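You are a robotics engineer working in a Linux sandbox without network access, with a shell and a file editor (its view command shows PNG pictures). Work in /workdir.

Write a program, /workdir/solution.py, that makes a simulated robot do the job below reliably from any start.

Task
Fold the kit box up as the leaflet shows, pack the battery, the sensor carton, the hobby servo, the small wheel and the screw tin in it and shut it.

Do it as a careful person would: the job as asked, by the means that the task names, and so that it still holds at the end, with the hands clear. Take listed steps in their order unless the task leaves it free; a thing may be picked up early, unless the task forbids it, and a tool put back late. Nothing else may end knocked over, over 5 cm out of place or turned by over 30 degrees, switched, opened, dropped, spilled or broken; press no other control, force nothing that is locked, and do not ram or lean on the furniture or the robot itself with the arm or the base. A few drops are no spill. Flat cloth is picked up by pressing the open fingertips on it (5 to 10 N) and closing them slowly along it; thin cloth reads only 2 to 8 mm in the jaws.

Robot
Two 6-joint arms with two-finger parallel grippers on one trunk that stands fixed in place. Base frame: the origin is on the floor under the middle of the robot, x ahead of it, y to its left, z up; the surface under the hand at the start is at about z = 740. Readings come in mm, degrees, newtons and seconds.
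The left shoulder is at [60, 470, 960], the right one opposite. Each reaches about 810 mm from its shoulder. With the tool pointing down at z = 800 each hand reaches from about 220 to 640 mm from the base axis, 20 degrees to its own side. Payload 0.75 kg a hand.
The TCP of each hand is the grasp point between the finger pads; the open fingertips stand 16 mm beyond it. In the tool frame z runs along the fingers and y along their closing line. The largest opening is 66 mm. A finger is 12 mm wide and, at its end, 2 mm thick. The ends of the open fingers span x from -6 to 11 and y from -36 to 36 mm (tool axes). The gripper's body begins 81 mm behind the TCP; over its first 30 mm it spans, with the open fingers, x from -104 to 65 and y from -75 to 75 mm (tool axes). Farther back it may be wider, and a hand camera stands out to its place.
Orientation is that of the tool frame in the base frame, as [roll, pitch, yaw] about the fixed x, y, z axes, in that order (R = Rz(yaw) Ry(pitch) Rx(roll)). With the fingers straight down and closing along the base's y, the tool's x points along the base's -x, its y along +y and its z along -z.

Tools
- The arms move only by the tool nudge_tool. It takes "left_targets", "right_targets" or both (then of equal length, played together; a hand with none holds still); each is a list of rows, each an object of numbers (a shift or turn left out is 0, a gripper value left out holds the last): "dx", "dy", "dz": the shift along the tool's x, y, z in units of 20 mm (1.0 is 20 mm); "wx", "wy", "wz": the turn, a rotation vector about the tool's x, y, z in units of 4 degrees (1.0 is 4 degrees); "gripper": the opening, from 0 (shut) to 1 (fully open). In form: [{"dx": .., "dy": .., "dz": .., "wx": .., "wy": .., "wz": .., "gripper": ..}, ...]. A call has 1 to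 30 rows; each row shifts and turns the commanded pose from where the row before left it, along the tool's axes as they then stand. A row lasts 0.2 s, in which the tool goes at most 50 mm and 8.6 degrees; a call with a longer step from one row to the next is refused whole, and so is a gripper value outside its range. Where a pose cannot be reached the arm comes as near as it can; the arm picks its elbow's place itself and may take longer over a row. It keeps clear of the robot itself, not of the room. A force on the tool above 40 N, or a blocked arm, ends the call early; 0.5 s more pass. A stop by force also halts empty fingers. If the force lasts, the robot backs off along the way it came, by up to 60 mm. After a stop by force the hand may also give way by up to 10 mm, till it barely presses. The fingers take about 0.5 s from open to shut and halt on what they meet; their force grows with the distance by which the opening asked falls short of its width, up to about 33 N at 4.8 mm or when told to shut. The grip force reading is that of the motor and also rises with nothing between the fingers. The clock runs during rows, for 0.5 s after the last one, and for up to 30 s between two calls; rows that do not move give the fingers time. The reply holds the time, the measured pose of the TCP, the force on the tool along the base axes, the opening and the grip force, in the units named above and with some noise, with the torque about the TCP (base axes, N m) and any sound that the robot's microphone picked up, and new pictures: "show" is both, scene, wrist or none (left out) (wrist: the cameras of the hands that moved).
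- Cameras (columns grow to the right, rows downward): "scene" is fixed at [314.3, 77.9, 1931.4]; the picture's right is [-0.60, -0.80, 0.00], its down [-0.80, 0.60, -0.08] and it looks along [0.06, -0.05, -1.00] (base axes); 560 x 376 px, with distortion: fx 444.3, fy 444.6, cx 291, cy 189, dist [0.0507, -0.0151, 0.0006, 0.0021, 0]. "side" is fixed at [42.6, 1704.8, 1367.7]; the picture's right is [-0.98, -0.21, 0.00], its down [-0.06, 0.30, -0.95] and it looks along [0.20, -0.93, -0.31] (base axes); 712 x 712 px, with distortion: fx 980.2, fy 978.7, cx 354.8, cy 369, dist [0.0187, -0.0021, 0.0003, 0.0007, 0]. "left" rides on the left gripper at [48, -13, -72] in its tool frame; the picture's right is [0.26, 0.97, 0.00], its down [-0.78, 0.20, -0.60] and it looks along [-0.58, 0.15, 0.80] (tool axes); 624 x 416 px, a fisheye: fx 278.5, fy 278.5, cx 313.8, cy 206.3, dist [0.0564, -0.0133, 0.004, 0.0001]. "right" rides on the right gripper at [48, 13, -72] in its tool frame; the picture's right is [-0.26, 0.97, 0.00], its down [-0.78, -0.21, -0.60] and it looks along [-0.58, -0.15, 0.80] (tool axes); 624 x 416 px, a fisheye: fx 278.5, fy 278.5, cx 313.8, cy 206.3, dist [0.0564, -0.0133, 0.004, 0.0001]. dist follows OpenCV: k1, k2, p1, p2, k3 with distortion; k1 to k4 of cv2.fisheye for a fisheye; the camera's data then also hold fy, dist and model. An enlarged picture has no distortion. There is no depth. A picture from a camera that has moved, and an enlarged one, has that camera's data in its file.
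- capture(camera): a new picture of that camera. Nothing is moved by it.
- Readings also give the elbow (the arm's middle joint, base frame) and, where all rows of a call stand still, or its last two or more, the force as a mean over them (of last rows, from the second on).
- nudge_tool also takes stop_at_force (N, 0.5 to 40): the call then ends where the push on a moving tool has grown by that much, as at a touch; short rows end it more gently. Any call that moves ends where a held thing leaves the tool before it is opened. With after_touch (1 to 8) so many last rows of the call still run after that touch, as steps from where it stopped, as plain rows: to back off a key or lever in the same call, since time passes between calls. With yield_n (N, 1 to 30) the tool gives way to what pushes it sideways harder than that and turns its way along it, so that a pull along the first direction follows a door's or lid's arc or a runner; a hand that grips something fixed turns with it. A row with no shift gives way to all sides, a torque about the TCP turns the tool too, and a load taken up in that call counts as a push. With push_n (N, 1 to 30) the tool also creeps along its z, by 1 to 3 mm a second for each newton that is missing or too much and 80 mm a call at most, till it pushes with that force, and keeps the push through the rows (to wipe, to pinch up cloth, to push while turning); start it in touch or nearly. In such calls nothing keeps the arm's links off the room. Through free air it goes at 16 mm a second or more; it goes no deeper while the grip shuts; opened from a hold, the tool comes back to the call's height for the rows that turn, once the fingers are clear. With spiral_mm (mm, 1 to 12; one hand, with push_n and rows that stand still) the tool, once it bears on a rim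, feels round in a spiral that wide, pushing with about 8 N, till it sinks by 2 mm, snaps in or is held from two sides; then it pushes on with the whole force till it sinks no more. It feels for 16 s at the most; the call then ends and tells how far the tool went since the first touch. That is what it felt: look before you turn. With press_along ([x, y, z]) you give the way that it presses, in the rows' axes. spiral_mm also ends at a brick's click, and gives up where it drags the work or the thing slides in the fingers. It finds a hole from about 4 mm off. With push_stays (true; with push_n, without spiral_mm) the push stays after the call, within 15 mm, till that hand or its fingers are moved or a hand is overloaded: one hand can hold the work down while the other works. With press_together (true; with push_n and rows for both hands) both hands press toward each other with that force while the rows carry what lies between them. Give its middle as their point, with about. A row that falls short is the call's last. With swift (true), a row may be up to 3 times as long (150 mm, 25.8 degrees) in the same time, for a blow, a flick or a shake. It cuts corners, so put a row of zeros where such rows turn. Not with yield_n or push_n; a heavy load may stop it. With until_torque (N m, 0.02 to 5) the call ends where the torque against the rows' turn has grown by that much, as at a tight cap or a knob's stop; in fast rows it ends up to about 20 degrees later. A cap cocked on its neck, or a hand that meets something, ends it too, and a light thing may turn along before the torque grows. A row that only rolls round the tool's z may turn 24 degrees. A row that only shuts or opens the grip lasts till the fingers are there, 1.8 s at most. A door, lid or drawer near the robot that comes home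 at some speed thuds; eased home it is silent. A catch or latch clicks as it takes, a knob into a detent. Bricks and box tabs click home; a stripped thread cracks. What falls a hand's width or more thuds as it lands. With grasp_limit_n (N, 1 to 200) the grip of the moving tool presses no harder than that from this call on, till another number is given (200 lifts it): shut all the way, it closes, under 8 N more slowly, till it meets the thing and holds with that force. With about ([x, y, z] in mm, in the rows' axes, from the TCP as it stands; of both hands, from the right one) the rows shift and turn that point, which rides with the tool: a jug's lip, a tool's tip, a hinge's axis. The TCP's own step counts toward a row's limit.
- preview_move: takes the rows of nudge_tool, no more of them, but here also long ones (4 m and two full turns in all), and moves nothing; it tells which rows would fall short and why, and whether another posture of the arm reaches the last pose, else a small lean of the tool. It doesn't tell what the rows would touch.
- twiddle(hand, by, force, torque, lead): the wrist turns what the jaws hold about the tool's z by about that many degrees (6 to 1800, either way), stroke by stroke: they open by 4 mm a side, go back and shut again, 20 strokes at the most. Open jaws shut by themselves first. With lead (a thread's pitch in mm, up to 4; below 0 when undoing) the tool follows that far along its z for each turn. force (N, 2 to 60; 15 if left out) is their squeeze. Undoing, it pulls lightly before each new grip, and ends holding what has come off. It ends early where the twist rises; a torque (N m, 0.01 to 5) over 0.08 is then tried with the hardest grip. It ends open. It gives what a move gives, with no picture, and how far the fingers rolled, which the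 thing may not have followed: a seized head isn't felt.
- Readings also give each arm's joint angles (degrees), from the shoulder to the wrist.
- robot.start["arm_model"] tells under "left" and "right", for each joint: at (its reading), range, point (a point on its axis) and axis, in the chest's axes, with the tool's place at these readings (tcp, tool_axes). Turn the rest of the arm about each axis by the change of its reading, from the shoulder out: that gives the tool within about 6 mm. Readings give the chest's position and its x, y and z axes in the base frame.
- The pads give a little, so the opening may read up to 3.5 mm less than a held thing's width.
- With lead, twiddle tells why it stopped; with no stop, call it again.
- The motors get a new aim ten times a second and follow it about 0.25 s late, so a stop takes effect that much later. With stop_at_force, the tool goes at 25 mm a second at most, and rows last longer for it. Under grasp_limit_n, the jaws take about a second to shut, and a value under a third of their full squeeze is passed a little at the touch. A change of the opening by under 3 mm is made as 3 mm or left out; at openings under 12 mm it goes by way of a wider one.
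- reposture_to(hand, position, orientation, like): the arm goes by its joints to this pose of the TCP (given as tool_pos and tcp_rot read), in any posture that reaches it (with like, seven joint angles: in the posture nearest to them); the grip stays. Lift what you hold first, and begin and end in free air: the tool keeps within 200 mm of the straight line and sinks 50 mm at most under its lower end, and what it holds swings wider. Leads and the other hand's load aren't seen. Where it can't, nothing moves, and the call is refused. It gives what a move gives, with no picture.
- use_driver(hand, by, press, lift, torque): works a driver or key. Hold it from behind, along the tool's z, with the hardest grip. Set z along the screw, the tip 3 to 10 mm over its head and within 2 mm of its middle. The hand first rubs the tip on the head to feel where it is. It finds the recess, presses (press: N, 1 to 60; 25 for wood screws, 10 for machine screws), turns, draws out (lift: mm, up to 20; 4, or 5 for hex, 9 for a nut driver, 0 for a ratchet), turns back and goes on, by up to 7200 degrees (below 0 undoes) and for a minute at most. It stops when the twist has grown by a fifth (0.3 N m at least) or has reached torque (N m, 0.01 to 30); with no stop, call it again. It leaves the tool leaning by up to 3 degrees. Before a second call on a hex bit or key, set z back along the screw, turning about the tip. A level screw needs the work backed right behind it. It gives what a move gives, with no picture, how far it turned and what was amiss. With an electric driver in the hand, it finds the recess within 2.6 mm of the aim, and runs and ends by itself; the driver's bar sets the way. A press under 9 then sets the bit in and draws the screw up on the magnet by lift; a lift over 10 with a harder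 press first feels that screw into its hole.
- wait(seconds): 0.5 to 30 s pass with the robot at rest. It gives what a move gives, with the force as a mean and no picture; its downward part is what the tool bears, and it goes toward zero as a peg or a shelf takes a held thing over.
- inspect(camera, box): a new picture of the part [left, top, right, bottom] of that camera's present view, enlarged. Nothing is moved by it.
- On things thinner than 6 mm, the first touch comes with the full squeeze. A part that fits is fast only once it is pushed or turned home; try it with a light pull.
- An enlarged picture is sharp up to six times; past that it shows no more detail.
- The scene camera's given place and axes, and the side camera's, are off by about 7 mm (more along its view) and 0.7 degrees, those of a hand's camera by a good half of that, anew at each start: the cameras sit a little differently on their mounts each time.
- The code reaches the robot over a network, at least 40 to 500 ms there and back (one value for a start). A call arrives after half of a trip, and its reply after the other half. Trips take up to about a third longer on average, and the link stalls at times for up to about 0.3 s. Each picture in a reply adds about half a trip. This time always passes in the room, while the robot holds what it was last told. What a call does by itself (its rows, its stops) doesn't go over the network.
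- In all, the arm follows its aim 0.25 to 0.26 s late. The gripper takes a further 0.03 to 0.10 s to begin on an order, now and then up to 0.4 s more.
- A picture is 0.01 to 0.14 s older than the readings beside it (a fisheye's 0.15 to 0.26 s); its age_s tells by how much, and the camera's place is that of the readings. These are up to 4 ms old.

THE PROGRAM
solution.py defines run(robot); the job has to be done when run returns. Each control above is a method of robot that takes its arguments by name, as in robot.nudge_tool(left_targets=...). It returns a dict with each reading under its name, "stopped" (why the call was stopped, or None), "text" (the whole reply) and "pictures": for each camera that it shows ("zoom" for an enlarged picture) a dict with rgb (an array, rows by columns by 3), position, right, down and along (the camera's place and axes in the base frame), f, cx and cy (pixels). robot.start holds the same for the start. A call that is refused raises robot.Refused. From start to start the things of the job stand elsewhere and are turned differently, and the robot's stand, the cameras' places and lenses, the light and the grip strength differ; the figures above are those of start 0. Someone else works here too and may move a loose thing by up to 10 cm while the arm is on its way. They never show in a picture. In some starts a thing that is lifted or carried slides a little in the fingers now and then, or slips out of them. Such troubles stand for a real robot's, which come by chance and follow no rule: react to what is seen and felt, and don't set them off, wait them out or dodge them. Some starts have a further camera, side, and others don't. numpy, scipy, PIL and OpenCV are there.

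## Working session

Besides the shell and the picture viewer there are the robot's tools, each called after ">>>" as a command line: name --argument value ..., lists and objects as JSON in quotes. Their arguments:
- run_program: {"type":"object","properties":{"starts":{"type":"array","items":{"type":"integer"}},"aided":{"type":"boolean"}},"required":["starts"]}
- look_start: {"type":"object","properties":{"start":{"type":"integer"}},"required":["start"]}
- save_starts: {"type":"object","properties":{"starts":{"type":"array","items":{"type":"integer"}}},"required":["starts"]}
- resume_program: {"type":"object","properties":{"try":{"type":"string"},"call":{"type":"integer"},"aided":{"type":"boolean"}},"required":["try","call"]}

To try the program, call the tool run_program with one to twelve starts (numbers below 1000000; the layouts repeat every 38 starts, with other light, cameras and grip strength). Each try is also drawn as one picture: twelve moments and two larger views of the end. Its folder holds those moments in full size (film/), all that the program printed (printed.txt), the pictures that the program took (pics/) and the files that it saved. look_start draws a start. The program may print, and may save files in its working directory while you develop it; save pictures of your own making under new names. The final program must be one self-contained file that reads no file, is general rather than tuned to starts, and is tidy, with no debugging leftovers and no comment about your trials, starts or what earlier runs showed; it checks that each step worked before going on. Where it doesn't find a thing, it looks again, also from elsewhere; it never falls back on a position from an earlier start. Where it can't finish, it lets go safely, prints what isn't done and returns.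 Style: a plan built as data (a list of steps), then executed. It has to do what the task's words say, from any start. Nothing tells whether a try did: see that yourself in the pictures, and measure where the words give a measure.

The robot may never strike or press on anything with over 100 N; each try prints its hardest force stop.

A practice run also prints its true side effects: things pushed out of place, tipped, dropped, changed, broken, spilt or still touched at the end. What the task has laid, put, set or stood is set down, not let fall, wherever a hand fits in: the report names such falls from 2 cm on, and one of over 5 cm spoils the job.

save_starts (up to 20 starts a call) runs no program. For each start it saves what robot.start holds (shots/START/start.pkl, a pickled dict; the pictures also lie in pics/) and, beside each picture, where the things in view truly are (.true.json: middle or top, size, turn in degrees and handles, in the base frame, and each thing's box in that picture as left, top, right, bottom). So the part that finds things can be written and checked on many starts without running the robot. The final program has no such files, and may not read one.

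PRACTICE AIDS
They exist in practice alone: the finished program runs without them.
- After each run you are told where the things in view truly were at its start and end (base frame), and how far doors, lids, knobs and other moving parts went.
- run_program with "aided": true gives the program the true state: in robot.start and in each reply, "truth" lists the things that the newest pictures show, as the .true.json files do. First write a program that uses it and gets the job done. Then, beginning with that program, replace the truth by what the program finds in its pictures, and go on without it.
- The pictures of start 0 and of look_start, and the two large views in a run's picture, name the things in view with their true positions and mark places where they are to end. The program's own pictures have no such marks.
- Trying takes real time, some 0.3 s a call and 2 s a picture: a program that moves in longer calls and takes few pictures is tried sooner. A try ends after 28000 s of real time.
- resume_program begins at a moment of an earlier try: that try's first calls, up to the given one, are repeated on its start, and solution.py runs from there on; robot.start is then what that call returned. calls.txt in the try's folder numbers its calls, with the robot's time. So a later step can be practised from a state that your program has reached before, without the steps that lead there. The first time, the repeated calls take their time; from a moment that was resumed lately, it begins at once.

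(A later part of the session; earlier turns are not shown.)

```bash
cd /workdir && cat src/e_track.py src/d_box.py
```

```text
def panel_rims():
    """Points along every panel's outline, flat: panel's number, place, outward direction, whether it is a cut."""
    index, P, N = [], [], []
    for i, (name, panel) in enumerate(PANELS.items()):
        for outline in [panel[3]] + (SLOTS if name == 'floor' else []):
            p, n = edge_points(outline)
            index, P, N = index + [i] * len(p), P + list(p), N + list(n)
    P, N = np.array(P), np.array(N)
    cut = ~np.any([in_outline(p[3], P + .5 * N) for p in PANELS.values()], 0)
    cut |= np.any([in_outline(o, P + .5 * N) for o in SLOTS], 0)
    return np.array(index), np.c_[P, np.full(len(P), CARD / 2)], np.c_[N, np.zeros(len(N))], cut


RIM_PANEL, RIM_AT, RIM_AWAY, RIM_CUT = panel_rims()


def placed(box):
    """Turn and shift of every panel in the base frame."""
    R, t = map(np.array, zip(*box.frames().values()))
    return box.R @ R, box.point(t)


def first_hit(frames, eye, rays):
    """How far each ray goes before it meets card, and how squarely that face looks up."""
    best, up = np.full(len(rays), np.inf), np.zeros(len(rays))
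    for R, t, panel in zip(*frames, PANELS.values()):
        o, d = (eye - t) @ R, rays @ R
        with np.errstate(divide='ignore', invalid='ignore'):
            far = np.nan_to_num((CARD / 2 - o[2]) / d[:, 2], posinf=-1, neginf=-1)
        hit = (far > 0) & (far < best) & in_outline(panel[3], o[:2] + d[:, :2] * far[:, None])
        best[hit], up[hit] = far[hit], R[2, 2] * np.sign(o[2] - CARD / 2)
    return best, up


def visible_rims(view, box, among=None):
    """The rim points that should show: numbers, flat places, pixels, normals, and the colour that falls there."""
    frames = placed(box)
    k = np.arange(len(RIM_AT)) if among is None else np.flatnonzero(among[RIM_PANEL])
    R, t = frames[0][RIM_PANEL[k]], frames[1][RIM_PANEL[k]]
    mid, away = np.einsum('nij,nj->ni', R, RIM_AT[k]) + t, np.einsum('nij,nj->ni', R, RIM_AWAY[k])
    facing = (unit(view.p - mid) * R[:, :, 2]).sum(1)
    half = np.sign(facing)[:, None] * CARD / 2
    u, n = view.across(mid + half * R[:, :, 2], np.cross(away, R[:, :, 2]), away)
    keep = view.inside(u) & (np.abs(facing) > .12) & (unit(mid - view.p) @ view.R[:, 2] > .2)
    if not keep.any():
        return None
    k, R, mid, facing, half, u, n = (a[keep] for a in (k, R, mid, facing, half, u, n))
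    far, lit = np.linalg.norm(mid - view.p, axis=1), R[:, 2, 2] * np.sign(facing) > .5
    cut_face = (((view.project(mid - half * R[:, :, 2]) - u) * n).sum(1) * RIM_CUT[k]).clip(0)
    clear = first_hit(frames, view.p, view.rays(u - 3 * n))[0] > far - 3 - 2 / np.abs(facing) - far * .015
    behind, up = first_hit(frames, view.p, view.rays(u + (2.5 + cut_face)[:, None] * n))
    table = np.isinf(behind)
    shows = table | np.where(lit, cut_face > 1.2, RIM_CUT[k] & (up > .8))
    good = clear & shows & (view.sample(view.hidden, u) < .5)
    if not good.any():
        return None
    outer = ~lit & (cut_face > 0)
    flat = RIM_AT[k] + np.where(outer[:, None], -half, half) * Z
    colour = np.where(lit[:, None], X, np.where(table[:, None], X - Z, -X))
    return [a[good] for a in (k, flat, u + (outer * cut_face)[:, None] * n, n, colour)]


def colour_edges(view, u, n, colour, reach):
    """Looks across each point for the nearest strong fall of its colour."""
    s = np.arange(-reach - 3, reach + 3.1, .5)
    uv = u[:, None] + s[None, :, None] * n[:, None]
    rgb, hidden = view.sample(view.rgb, uv), view.sample(view.hidden, uv)
    signal, level = (rgb * colour[:, None]).sum(2), (rgb[..., 0] + rgb[..., 2]) / 2
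    i, k = np.arange(6, len(s) - 6), np.arange(len(u))
    before, step, after = (signal[:, i - 2 + d] - signal[:, i + 2 + d] for d in (-1, 0, 1))
    share = step / (level[:, i] + 15)
    good = (share > .11) & (step >= before) & (step >= after) & (hidden[:, i] < .5) & view.inside(uv[:, i])
    score = np.where(good, np.log(share.clip(.01, .3)) - np.abs(s[i]) / reach, -9)
    j = score.argmax(1)
    a, b, c = before[k, j], step[k, j], after[k, j]
    off = s[i[j]] + .25 * (c - a) / np.maximum(2 * b - a - c, 1e-3)
    return score[k, j] > -9, u + off[:, None] * n


def carried_by(name):
    """Which panels turn with this crease."""
    def hangs(panel):
        return panel == name or panel != 'floor' and hangs(PANELS[panel][0])
    return np.array([hangs(panel) for panel in PANELS])


def scan(box, view, folds):
    """Folds the box in that of these ways which the picture bears out best; returns its score."""
    scores, among = [], np.any([carried_by(name) for name in folds[0]], 0)
    for fold in folds:
        box.fold.update(fold)
        rims = visible_rims(view, box, among)
        met = colour_edges(view, *rims[2:], 3.5)[0] if rims else np.zeros(0)
        scores.append(1.5 * met.sum() - .5 * len(met))
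    box.fold.update(folds[np.argmax(scores)])
    return max(scores)


def track(box, view, creases=(), reaches=(24, 14, 8, 4, 2.5)):
    """Fits the box's place and these creases to a picture; returns the share of rim met, across or along the box."""
    at0, fold0, p0, R0 = box.at.copy(), [box.fold[c] for c in creases], view.p, view.R
    spread = np.r_[20, 20, 5, .5, .5, .5, .2, .2, .2, np.full(len(creases), 20)]
    x = np.zeros(len(spread))

    def edges(x):
        box.at, view.p, view.R = at0 + x[:3], p0 + x[3:6], rot(x[6:9]) @ R0
        box.fold.update(zip(creases, fold0 + x[9:]))
        R, t = (a[RIM_PANEL[k]] for a in placed(box))
        return ((view.project(np.einsum('nij,nj->ni', R, flat) + t) - u) * n).sum(1)

    for reach in reaches:
        rims = visible_rims(view, box)
        if not rims:
            return 0
        k, flat, guess, n, colour = rims
        good, u = colour_edges(view, guess, n, colour, reach)
        x = least_squares(lambda x: np.r_[edges(x)[good] / max(.7, reach / 5), 3 * x / spread], x,
                          loss='cauchy', x_scale=np.minimum(spread, 1), max_nfev=8).x
        met = good & (np.abs(edges(x)) < 2)
    across = np.abs(RIM_AWAY[k, 0]) > .7
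    return min((met[kind].sum() + 3) / (kind.sum() + 6) for kind in (across, ~across))

# ---------------------------------------------------------------- the kit box
# Box axes: origin on the table under the floor's middle, y toward the lid, z up.

CARD = 2.8
SIDE, END, EAR, WALL = 91.6, 96.6, 93.2, 53.0
ROLL, LID_END, WING = 156.3, 332.4, 87.0


def mirrored(half):
    return np.array(list(half) + [(-x, y) for x, y in half[::-1]], float)


def make_panels():
    """name: (parent, point on the crease, direction away from it, outline when flat)."""
    panels = {
        'floor': (None, None, None, mirrored([(SIDE, -END), (SIDE, END)])),
        'front': ('floor', (0, -END), (0, -1), mirrored([(92.3, -END - WALL), (92.3, -101.7), (90.8, -END)])),
        'top': ('front', (0, -END - WALL), (0, -1), mirrored([(87.9, -ROLL), (88.3, -END - WALL)])),
        'inner': ('top', (0, -ROLL), (0, -1), mirrored(
            [(33, -206.4), (35.7, -209.4), (65.7, -209.4), (68.5, -206.4), (84.9, -206.4), (87.9, -ROLL)])),
        'back': ('floor', (0, END), (0, 1), mirrored([(90.8, END), (90.8, END + WALL)])),
        'lid': ('back', (0, END + WALL), (0, 1), mirrored([(WING, END + WALL), (WING, LID_END)])),
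        'flap': ('lid', (0, LID_END), (0, 1), mirrored([(81.6, LID_END), (69.7, 375.8)]))}
    ear = np.array([(94.5, EAR), (141.6, EAR), (141.6, 132), (131.5, 152.4), (94.5, 152.4)])
    wall = np.array([(SIDE, -EAR), (143.3, -EAR), (143.3, EAR), (SIDE, EAR)])
    wing = np.array([(WING, 155.8), (95, 157.6), (103, 162.8), (113, 173.4), (122.3, 187.5), (131, 204.8),
                     (131.4, 307.4), (WING, 325)])
    for s in (1, -1):
        panels['side', s] = 'floor', (s * SIDE, 0), (s, 0), (wall * (s, 1))[::s]
        panels['front ear', s] = ('side', s), (0, -EAR), (0, -1), (ear * (s, -1))[::-s]
        panels['back ear', s] = ('side', s), (0, EAR), (0, 1), (ear * (s, 1))[::s]
        panels['wing', s] = 'lid', (s * WING, 0), (s, 0), (wing * (s, 1))[::s]
    return panels


PANELS = make_panels()
SLOTS = [np.array([(x - 18.5, -92), (x - 18.5, -87.2), (x + 18.5, -87.2), (x + 18.5, -92)]) for x in (50.1, -50.1)]


def in_outline(outline, xy):
    """Which of the points lie inside a polygon."""
    a, b = outline[:, None], np.roll(outline, -1, 0)[:, None]
    spans = (a[..., 1] > xy[:, 1]) != (b[..., 1] > xy[:, 1])
    at = a[..., 0] + (xy[:, 1] - a[..., 1]) * (b[..., 0] - a[..., 0]) / (b[..., 1] - a[..., 1] + 1e-9)
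    return (spans & (xy[:, 0] < at)).sum(0) % 2 == 1


def edge_points(outline, step=5.0):
    """Points along an outline with their outward directions."""
    P, N = [], []
    for a, b in zip(outline, np.roll(outline, -1, 0)):
        length = np.linalg.norm(b - a)
        if length > 9:
            t = (b - a) / length
            for s in np.linspace(3, length - 3, max(1, int(length / step))):
                P.append(a + s * t)
                N.append((t[1], -t[0]))
    return np.array(P), np.array(N)


def blank_rim():
    """Points on the upper rim of the flat blank where the table shows beside it."""
    P, N = map(np.vstack, zip(*[edge_points(o) for o in [p[3] for p in PANELS.values()] + SLOTS]))
    free = ~np.any([in_outline(p[3], P + 4 * N) for p in PANELS.values()], 0)
    free |= np.any([in_outline(o, P + N) for o in SLOTS], 0)
    return np.c_[P, np.full(len(P), CARD)][free], np.c_[N, np.zeros(len(N))][free]


RIM, RIM_OUT = blank_rim()


class Box:
    """Where the box lies and how far each crease is folded."""

    def __init__(self, x, y, yaw):
        self.at = vec(x, y, yaw)
        self.fold = {name: 0.0 for name in PANELS}

    @property
    def R(self):
        return rot(Z * self.at[2])

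    @property
    def origin(self):
        return vec(self.at[0], self.at[1], TABLE)

    def point(self, *p):
        return np.asarray(p[0] if len(p) == 1 else p, float) @ self.R.T + self.origin

    def local(self, P):
        return (P - self.origin) @ self.R

    def moved(self, at):
        other = Box(*at)
        other.fold = dict(self.fold)
        return other

    def outlines(self):
        """Each panel's corners as they now stand, in box axes."""
        return [np.c_[panel[3], np.full(len(panel[3]), CARD / 2)] @ R.T + t
                for panel, (R, t) in zip(PANELS.values(), self.frames().values())]

    def frames(self):
        """For each panel the turn and shift from its flat place to its folded one, in box axes."""
        out = {}
        for name, (parent, crease, away, _) in PANELS.items():
            if parent is None:
                out[name] = np.eye(3), np.zeros(3)
                continue
            R, t = out[parent]
            D, pivot = rot(vec(away[1], -away[0], 0) * self.fold[name]), vec(*crease, CARD / 2)
            out[name] = R @ D, R @ (pivot - D @ pivot) + t
        return out


def find_box(view, box, yaws, cell=4.0):
    """Puts the box where its shape best matches what is white in a picture from above; returns the match (0 to 1)."""
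    xs, ys = np.arange(-150, 1000, cell), np.arange(-700, 700, cell)
    grid = np.stack(np.broadcast_arrays(xs[:, None], ys[None], TABLE + CARD), -1)
    uv = view.project(grid)
    rgb, blue = view.sample(view.rgb, uv), view.sample(view.blueness, uv)
    on_top = (grid[..., 0] > 230) & (grid[..., 0] < 700) & (np.abs(grid[..., 1]) < 550) & (rgb.max(2) > 25)
    split = np.mean(np.percentile(blue[on_top], [12, 75]))
    table = (blue > split) & (rgb[..., 2] > rgb[..., 1])
    near = cv2.blur(rgb[..., 2] * table, (61, 61)) / (cv2.blur(table.astype(np.float32), (61, 61)) + 1e-3)
    white = ~table & (rgb.min(2) > .6 * rgb.max(2)) & (rgb.max(2) > near)
    shown = (white.astype(np.float32) - table).astype(np.float32)
    half, best = int(330 / cell), (-np.inf,)
    for yaw in yaws:
        R, shape = rot(Z * yaw)[:2, :2], np.zeros((2 * half + 1,) * 2, np.uint8)
        for outline in box.outlines():
            corners = ((outline[:, :2] - (0, 83)) @ R.T / cell + half)[:, ::-1]
            cv2.fillPoly(shape, [np.round(corners * 16).astype(np.int32)], 1, shift=4)
        ring = cv2.dilate(shape, np.ones((9, 9), np.uint8)) - shape
        core = cv2.erode(shape, np.ones((9, 9), np.uint8))
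        pattern = shape - .8 * core - ring.astype(np.float32)
        score = cv2.matchTemplate(shown, pattern.astype(np.float32), cv2.TM_CCORR) / np.abs(pattern).sum()
        i, j = np.unravel_index(score.argmax(), score.shape)
        if score[i, j] > best[0]:
            best = score[i, j], vec(xs[i + half], ys[j + half]) - R @ (0, 83), yaw
    box.at = vec(*best[1], best[2])
    return best[0]


class Sight:
    """A camera's place in box axes as found from edge points, and how sure it is."""

    def __init__(self, view, box, P, u, n):
        self.view, self.count = view, len(P)
        self.p, self.R = box.local(view.p), box.R.T @ view.R

        def edge(x):
            return ((view.lens((P - self.p - x[:3]) @ (rot(x[3:]) @ self.R)) - u) * n).sum(1)

        J = np.column_stack([edge(e * .01) - edge(e * 0) for e in np.eye(6)]) / .01
        doubt = np.linalg.inv(J.T @ J + 1e-3 * np.eye(6)) + np.diag([.7 ** 2] * 3 + [.2 ** 2] * 3)
        self.weights = np.linalg.cholesky(np.linalg.inv(doubt)).T

    def miss(self, box):
        self.view.place()
        return np.r_[box.local(self.view.p) - self.p, rotvec(box.R.T @ self.view.R @ self.R.T)]


def fit_view(view, box, reaches, spread):
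    """Moves a view until the flat blank's rim lies on the picture's; returns the edge points found."""
    P, N = box.point(RIM), RIM_OUT @ box.R.T
    p0, R0, x = view.p, view.R, np.zeros(6)
    pivot = p0 if view.arm is None else view.arm.fk(view.q)[0]

    def put(x):
        view.p, view.R = pivot + rot(x[3:]) @ (p0 - pivot) + x[:3], rot(x[3:]) @ R0

    def misses(x):
        put(x)
        edge = ((view.project(P[good]) - u[good]) * n[good]).sum(1)
        return np.r_[edge / max(.4, reach / 5), x[:3] / spread[0], x[3:] / spread[1]]

    for reach in reaches:
        guess, n = view.across(P, np.cross(N, Z), N)
        good, u = card_edges(view, guess, n, reach)
        x = least_squares(misses, x, loss='cauchy', x_scale=[1, 1, 1, .3, .3, .3]).x
        put(x)
    good &= np.abs(((view.project(P) - u) * n).sum(1)) < .8
    return Sight(view, box, RIM[good], u[good], n[good])


def calibrate(box, sights):
    """Fits the arms' joint offsets and the blank's place to what the hands' cameras saw of it."""
    arms = list({sight.view.arm: None for sight in sights})
    at0, mounts = box.at.copy(), [arm.mount.copy() for arm in arms]
    spread = np.r_[[1.2, 1.2, 1.2, 2.5, 2.5, 2.5], [.1, .25, .5, .5], [1.5] * 3, [.7] * 3, [.3] * 3]

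    def misses(x):
        box.at = at0 + x[:3]
        for arm, mount, y in zip(arms, mounts, x[3:].reshape(-1, 19)):
            arm.offset, arm.droop, arm.shift, arm.mount = y[:6], np.r_[0, y[6:10], 0], y[10:13], mount + y[13:]
        return np.concatenate([x / np.r_[30, 30, 2, np.tile(spread, len(arms))]]
                              + [sight.weights @ sight.miss(box) for sight in sights])

    fit = least_squares(misses, np.zeros(3 + 19 * len(arms)), loss='soft_l1', f_scale=2, max_nfev=15)
    return np.sqrt(np.mean(misses(fit.x)[len(fit.x):] ** 2))
```

```bash
cd /workdir && cat src/b_arm.py
```

```text
# ---------------------------------------------------------------- the arms

JOINTS = [0, 1, 3, 4, 5, 6]
TIP = vec(3.3, 0, 16.5)                        # middle of the shut fingertips, tool axes
OPENING = 66.0
LINK_KG = vec(.8, .35, .4, .12, .65)
SAG = vec(0, .155, .125, .5, .3, 0)            # degrees that a joint gives per N m of weight
BAND = vec(.08, .08, .25, .14, .2, .14)        # degrees that a joint trails its aim ...
BAND_LOAD = vec(0, .09, .055, 0, 0, 0)         # ... and more per N m that it bears
GIVE = vec(.78, .18, .23, .65, .3, 3.)         # degrees per N m of push
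WRIST = vec(3.4, 0, 216.2)                     # from the wrist to the fingertips, tool axes
STRETCH = 592.0                                # the wrist's farthest easy distance from the shoulder
FINGER = np.vstack([lattice(np.linspace(-5 - .35 * h, 5 + .3 * h, 2 + h // 14), np.linspace(0, 3 + .42 * h, 2 + h // 30), (-h,))
                    for h in (0, 15, 32, 50)])
PALM = np.vstack([lattice((-38, 28), range(-75, 76, 25), (-88, -120)), lattice((62,), (-26, 26), (-84, -114)),
                  lattice((-118, -90, -62), (-22, 22), (-108, -132, -156)),
                  lattice((-42, 30), (-30, 30), (-160, -200, -240))])
BERTH = 15.0                                   # what a hand keeps from the furniture where it has a choice


def solid(corners):
    """The planes of the faces of the convex body between some corners and the table."""
    return ConvexHull(np.vstack([corners, corners * (1, 1, 0) + Z * (TABLE - 50)])).equations


def gap(solids, P):
    """About how far points lie outside some solids."""
    return np.min([np.full(P.shape[:-1], 1e3)] + [(P @ faces[:, :3].T + faces[:, 3]).max(-1) for faces in solids], 0)


def room(solids, p, R, opening):
    """How far a hand keeps from some solids."""
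    finger = FINGER + Y * opening / 2
    return gap(solids, p + np.vstack([PALM, finger, finger * (1, -1, 1)]) @ R.T).min()


class Way:
    """A point of a path: fingertip place, tool axes, opening (mm) and push (N)."""

    def __init__(self, p, R, grip=None, push=(0, 0, 0), step=None, dwell=0):
        self.p, self.R, self.grip, self.push = np.array(p, float), R, grip, np.array(push, float)
        self.step, self.dwell = step, dwell


class Arm:
    """Kinematics of one arm, as the motors read it and as calibrated against the blank."""

    def __init__(self, name, start):
        self.name = name
        self.side = 1 if name == 'left' else -1
        model = start['arm_model'][name]
        chest, axes = np.array(start['chest position']), np.array(start['chest axes']).T
        self.home = np.array(model['at'])[JOINTS]
        self.limits = np.array(model['range'])[JOINTS]
        self.points = np.array(model['point'])[JOINTS] @ axes.T + chest
        self.axes = unit(np.array(model['axis'])[JOINTS] @ axes.T)
        self.tool = axes @ nearest_rotation(np.array(model['tool_axes']).T)
        self.tip0 = axes @ model['tcp'] + chest + self.tool @ TIP
        self.forget()
        self.read(start)
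        self.aimed = self.q + self.lead(self.q, np.zeros(6))
        self.trend = np.zeros(6)
        self.push = np.zeros(3)
        self.grip = self.width
        self.goal = self.pose()
        self.furniture = []

    def forget(self):
        """Drops the calibration."""
        self.offset, self.droop, self.shift = np.zeros(6), np.zeros(6), np.zeros(3)
        self.mount, self.nudge = np.zeros(6), np.zeros(3)

    def chain(self, q):
        """Fingertip, tool axes, and a point and the direction of each joint's axis."""
        R, t, P, A = np.eye(3), np.zeros(3), np.empty((6, 3)), np.empty((6, 3))
        for i in range(6):
            P[i], A[i] = R @ self.points[i] + t, R @ self.axes[i]
            D = rot(A[i] * (q[i] - self.home[i]))
            R, t = D @ R, D @ (t - P[i]) + P[i]
        return R @ self.tip0 + t, R @ self.tool, P, A

    def weight(self, q):
        """Torque of the arm's own weight on each joint, N m."""
        p, R, P, A = self.chain(q)
        mids = np.vstack([(P[1:5] + P[2:6]) / 2, p + R @ vec(-18, 0, -116)])
        borne = np.triu(np.ones((6, 5)), -1) * LINK_KG * 9.81e-3
        arm = (borne[:, :, None] * (mids[None] - P[:, None])).sum(1)
        return A[:, 1] * arm[:, 0] - A[:, 0] * arm[:, 1]

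    def fk(self, q, true=True):
        if not true:
            return self.chain(q)[:2]
        p, R = self.chain(q + self.offset + self.droop * self.weight(q))[:2]
        return p + self.shift + self.nudge, R

    def ik(self, p, R, q, true=True):
        """Joint angles for a pose, found from q on; None if it is out of reach."""
        q = np.array(q, float)
        for _ in range(25):
            p0, R0 = self.fk(q, true)
            miss = np.r_[p - p0, np.radians(rotvec(R @ R0.T)) * 200]
            if np.abs(miss).max() < .03:
                return q
            tip, _, P, A = self.chain(q)
            J = np.r_[np.cross(A, tip - P).T, A.T * 200]
            step = np.degrees(J.T @ np.linalg.solve(J @ J.T + np.eye(6), miss))
            q += step * min(1, 25 / np.abs(step).max())
        return None

    def lead(self, q, trend, push=np.zeros(3)):
        """How far the aim must lie beyond q to make up for weight, friction and a push."""
        load = self.weight(q)
        tip, _, P, A = self.chain(q)
        torque = np.cross(A, tip - P) @ push / 1000
        return -SAG * load + (BAND + BAND_LOAD * np.abs(load)) * trend + GIVE * torque

    def read(self, reply):
        R = Rotation.from_euler('xyz', reply[self.name + '_tcp_rot'], degrees=True).as_matrix()
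        self.reading = np.array(reply[self.name + '_tool_pos'], float), R
        q = np.array(reply[self.name + '_joint angles'])[JOINTS]
        fine = self.ik(self.reading[0] + R @ TIP, R, q, true=False)
        self.q = fine if fine is not None and np.abs(fine - q).max() < 1.5 else q
        self.width = reply[self.name + '_gripper_width']
        self.force = np.array(reply.get(self.name + '_mean force', reply[self.name + '_force']), float)

    def pose(self):
        return self.fk(self.q)

    def tip(self):
        return self.pose()[0]

    def stations(self, ways, step, berth=-3.):
        """Cuts a path into rows: joint angles, opening and push for each."""
        (p0, R0), q, grip, push = self.pose(), self.q, self.grip, self.push
        out, berth = [], min(berth, room(self.furniture, p0, R0, OPENING) - 3)
        for way in ways:
            turn = rotvec(way.R @ R0.T)
            stride = way.step or step
            n = int(np.ceil(max(np.linalg.norm(way.p - p0) / stride,
                                np.linalg.norm(turn) / min(6.5, stride * .6), 1e-3)))
            grip = grip if way.grip is None else way.grip
            for t in np.arange(1, n + 1) / n:
                p, R = p0 + t * (way.p - p0), rot(turn * t) @ R0
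                if room(self.furniture, p, R, grip) < berth:
                    raise Failed('the %s hand has no room on its way to %s' % (self.name, np.round(way.p)))
                nxt = self.ik(p, R, q)
                if nxt is None or not self.allowed(nxt) or np.abs(nxt - q).max() > 30:
                    raise Failed('the %s arm cannot reach %s' % (self.name, np.round(way.p)))
                q = nxt
                out.append((q, grip, push + t * (way.push - push)))
            out += [out[-1]] * way.dwell
            p0, R0, push = way.p, way.R, way.push
        return out

    def fits(self, ways, berth=-3.):
        try:
            return bool(self.stations(ways, 25, berth))
        except Failed:
            return False

    def easy(self, p, R):
        """Whether a pose is well within reach."""
        wrist = p - R @ WRIST - self.points[1]
        far = np.linalg.norm(wrist)
        return far < STRETCH and np.degrees(np.arccos(wrist[2] / far) - np.arccos(far / 606)) < 75

    def eased(self, way):
        """The way itself, or if that is too far, with the hand leaning back toward the shoulder."""
        for angle in range(0, 50, 3):
            R = rot(np.cross(Z, self.inward(way.p)) * angle) @ way.R
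            if self.easy(way.p, R):
                break
        return Way(way.p, R, way.grip, way.push, way.step, way.dwell)

    def inward(self, p):
        """The level direction from a place to the shoulder."""
        return unit(vec(*self.points[1, :2] - p[:2], 0))

    def span(self, p):
        return np.linalg.norm(p[..., :2] - self.points[1, :2], axis=-1)

    def heading(self, p, R):
        """The compass angle of the hand's camera, counted on from the shoulder's side as the wrist turns."""
        inward = np.degrees(np.arctan2(*(p - self.points[1])[1::-1])) + 180
        return inward + wrap(np.degrees(np.arctan2(R[1, 0], R[0, 0])) - inward)

    def route(self, way, height):
        """Ways up, across at a height above the table and down to a way, as the wrist and the furniture allow."""
        p, R = self.pose()
        top = max(TABLE + height, min(p[2], way.p[2]))
        up = [Way(p + Z, R, step=.5)] if self.push.any() else []
        up += [self.eased(Way(vec(*p[:2], top), R))] if p[2] < top - 8 else []
        down = [self.eased(Way(vec(*way.p[:2], top), way.R, way.grip))] if way.p[2] < top - 8 else []
        ends, middle = [vec(min(x, 400), y, top) for x, y, _ in (p, way.p)], vec(*(p + way.p)[:2] / 2, top)
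        turning, back = (self.eased(Way(a, aim(-Z, self.points[1] - a))) for a in (middle, np.mean(ends, 0)))
        leave, enter = self.eased(Way(ends[0], R)), self.eased(Way(ends[1], way.R, way.grip))
        for berth in (min(BERTH, room(self.furniture, way.p, way.R, OPENING) - 3), -3):
            for via in ([], [turning], [leave, enter], [leave, back, enter]):
                if self.fits(up + via + down + [way], berth):
                    return up + via + down + [way]
        return up + down + [way]

    def allowed(self, q):
        return bool(np.all(q > self.limits[:, 0] + 3) and np.all(q < self.limits[:, 1] - 3))

    def row_to(self, aimed, grip):
        """The row that takes the commanded pose to these joint angles, or as far as a row goes."""
        (p0, R0), (p1, R1) = self.fk(self.aimed, False), self.fk(aimed, False)
        shift, turn = R0.T @ (p1 - R1 @ TIP - p0 + R0 @ TIP), rotvec(R0.T @ R1)
        over = max(np.linalg.norm(shift) / 49, np.linalg.norm(turn) / 8.4)
        if over > 1:
            return self.row_to(self.aimed + (aimed - self.aimed) * .95 / over, grip)
        self.aimed, self.grip = aimed, grip
        values = np.r_[shift / 20, turn / 4, np.clip(grip / OPENING, 0, 1)]
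        return dict(zip(('dx', 'dy', 'dz', 'wx', 'wy', 'wz', 'gripper'), map(float, values)))


class Hands:
    """Moves the two arms along paths of their true fingertips."""

    def __init__(self, robot):
        self.robot = robot
        self.left, self.right = Arm('left', robot.start), Arm('right', robot.start)
        self.arms = self.left, self.right
        self.reply, self.clicks = robot.start, 0

    def call(self, tool, **args):
        reply = getattr(self.robot, tool)(**args)
        if 'left_tool_pos' in reply:
            self.reply = reply
            self.clicks += str(reply.get('heard')).count('click')
            for arm in self.arms:
                arm.read(reply)
        return reply

    def play(self, tracks, laden=False, **options):
        """Plays lists of stations. Card that slips from the fingers ends a call, but not the path."""
        n, first = max(map(len, tracks.values())), 0
        while first < n:
            rows = {}
            for arm, track in tracks.items():
                rows[arm.name + '_targets'], last = [], arm.q if not first else track[min(first, len(track)) - 1][0]
                for i in range(first, min(n, first + 30)):
                    q, grip, arm.push = track[min(i, len(track) - 1)]
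                    arm.trend, last = np.clip(arm.trend + (q - last) / .1, -1, 1), q
                    rows[arm.name + '_targets'].append(arm.row_to(q + arm.lead(q, arm.trend, arm.push), grip))
            extra = {k: v for k, v in options.items() if k != 'show' or first + 30 >= n}
            reply = self.call('nudge_tool', **rows, **extra)
            stop = reply['stopped'] or any('out of reach' in key for key in reply) and 'a hand fell short of its way'
            if stop:
                for arm in tracks:
                    arm.trend, arm.push = np.zeros(6), np.zeros(3)
                    arm.aimed = arm.q + arm.lead(arm.q, arm.trend)
                slip = re.search(r'row (\d+).*left the tool', stop)
                if laden or not slip:
                    raise Failed(stop)
            first += max(1, int(slip[1]) - 1) if stop else 30

    def move(self, paths, step=35, brace=None, **options):
        """paths: for each arm a Way or a list of them; step: mm a row; brace: a hand that pushes against them."""
        paths = {arm: ways if isinstance(ways, list) else [ways] for arm, ways in paths.items()}
        tracks = {arm: arm.stations(ways, step) for arm, ways in paths.items()}
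        if brace:
            track, = tracks.values()
            tracks[brace] = [(brace.q, brace.grip, vec(*-.6 * push[:2], brace.push[2])) for _, _, push in track]
        for arm, ways in paths.items():
            arm.goal = ways[-1].p, ways[-1].R
        self.play(tracks, **options)

    def swing(self, arm, p, R, like):
        """Goes by the joints to a pose in the posture near 'like'; the commanded pose is then exactly known."""
        q = arm.ik(p, R, like)
        if q is None or not arm.allowed(q):
            raise Failed('the %s arm cannot reach %s' % (arm.name, np.round(p)))
        arm.trend, arm.push = np.sign(q - arm.q), np.zeros(3)
        aimed = q + arm.lead(q, arm.trend)
        tip, axes = arm.fk(aimed, False)
        self.call('reposture_to', hand=arm.name, position=list(map(float, tip - axes @ TIP)),
                  orientation=list(map(float, Rotation.from_matrix(axes).as_euler('xyz', degrees=True))),
                  like=list(map(float, np.insert(aimed, 2, 0))))
        arm.aimed, arm.goal = aimed, (np.array(p, float), R)
```

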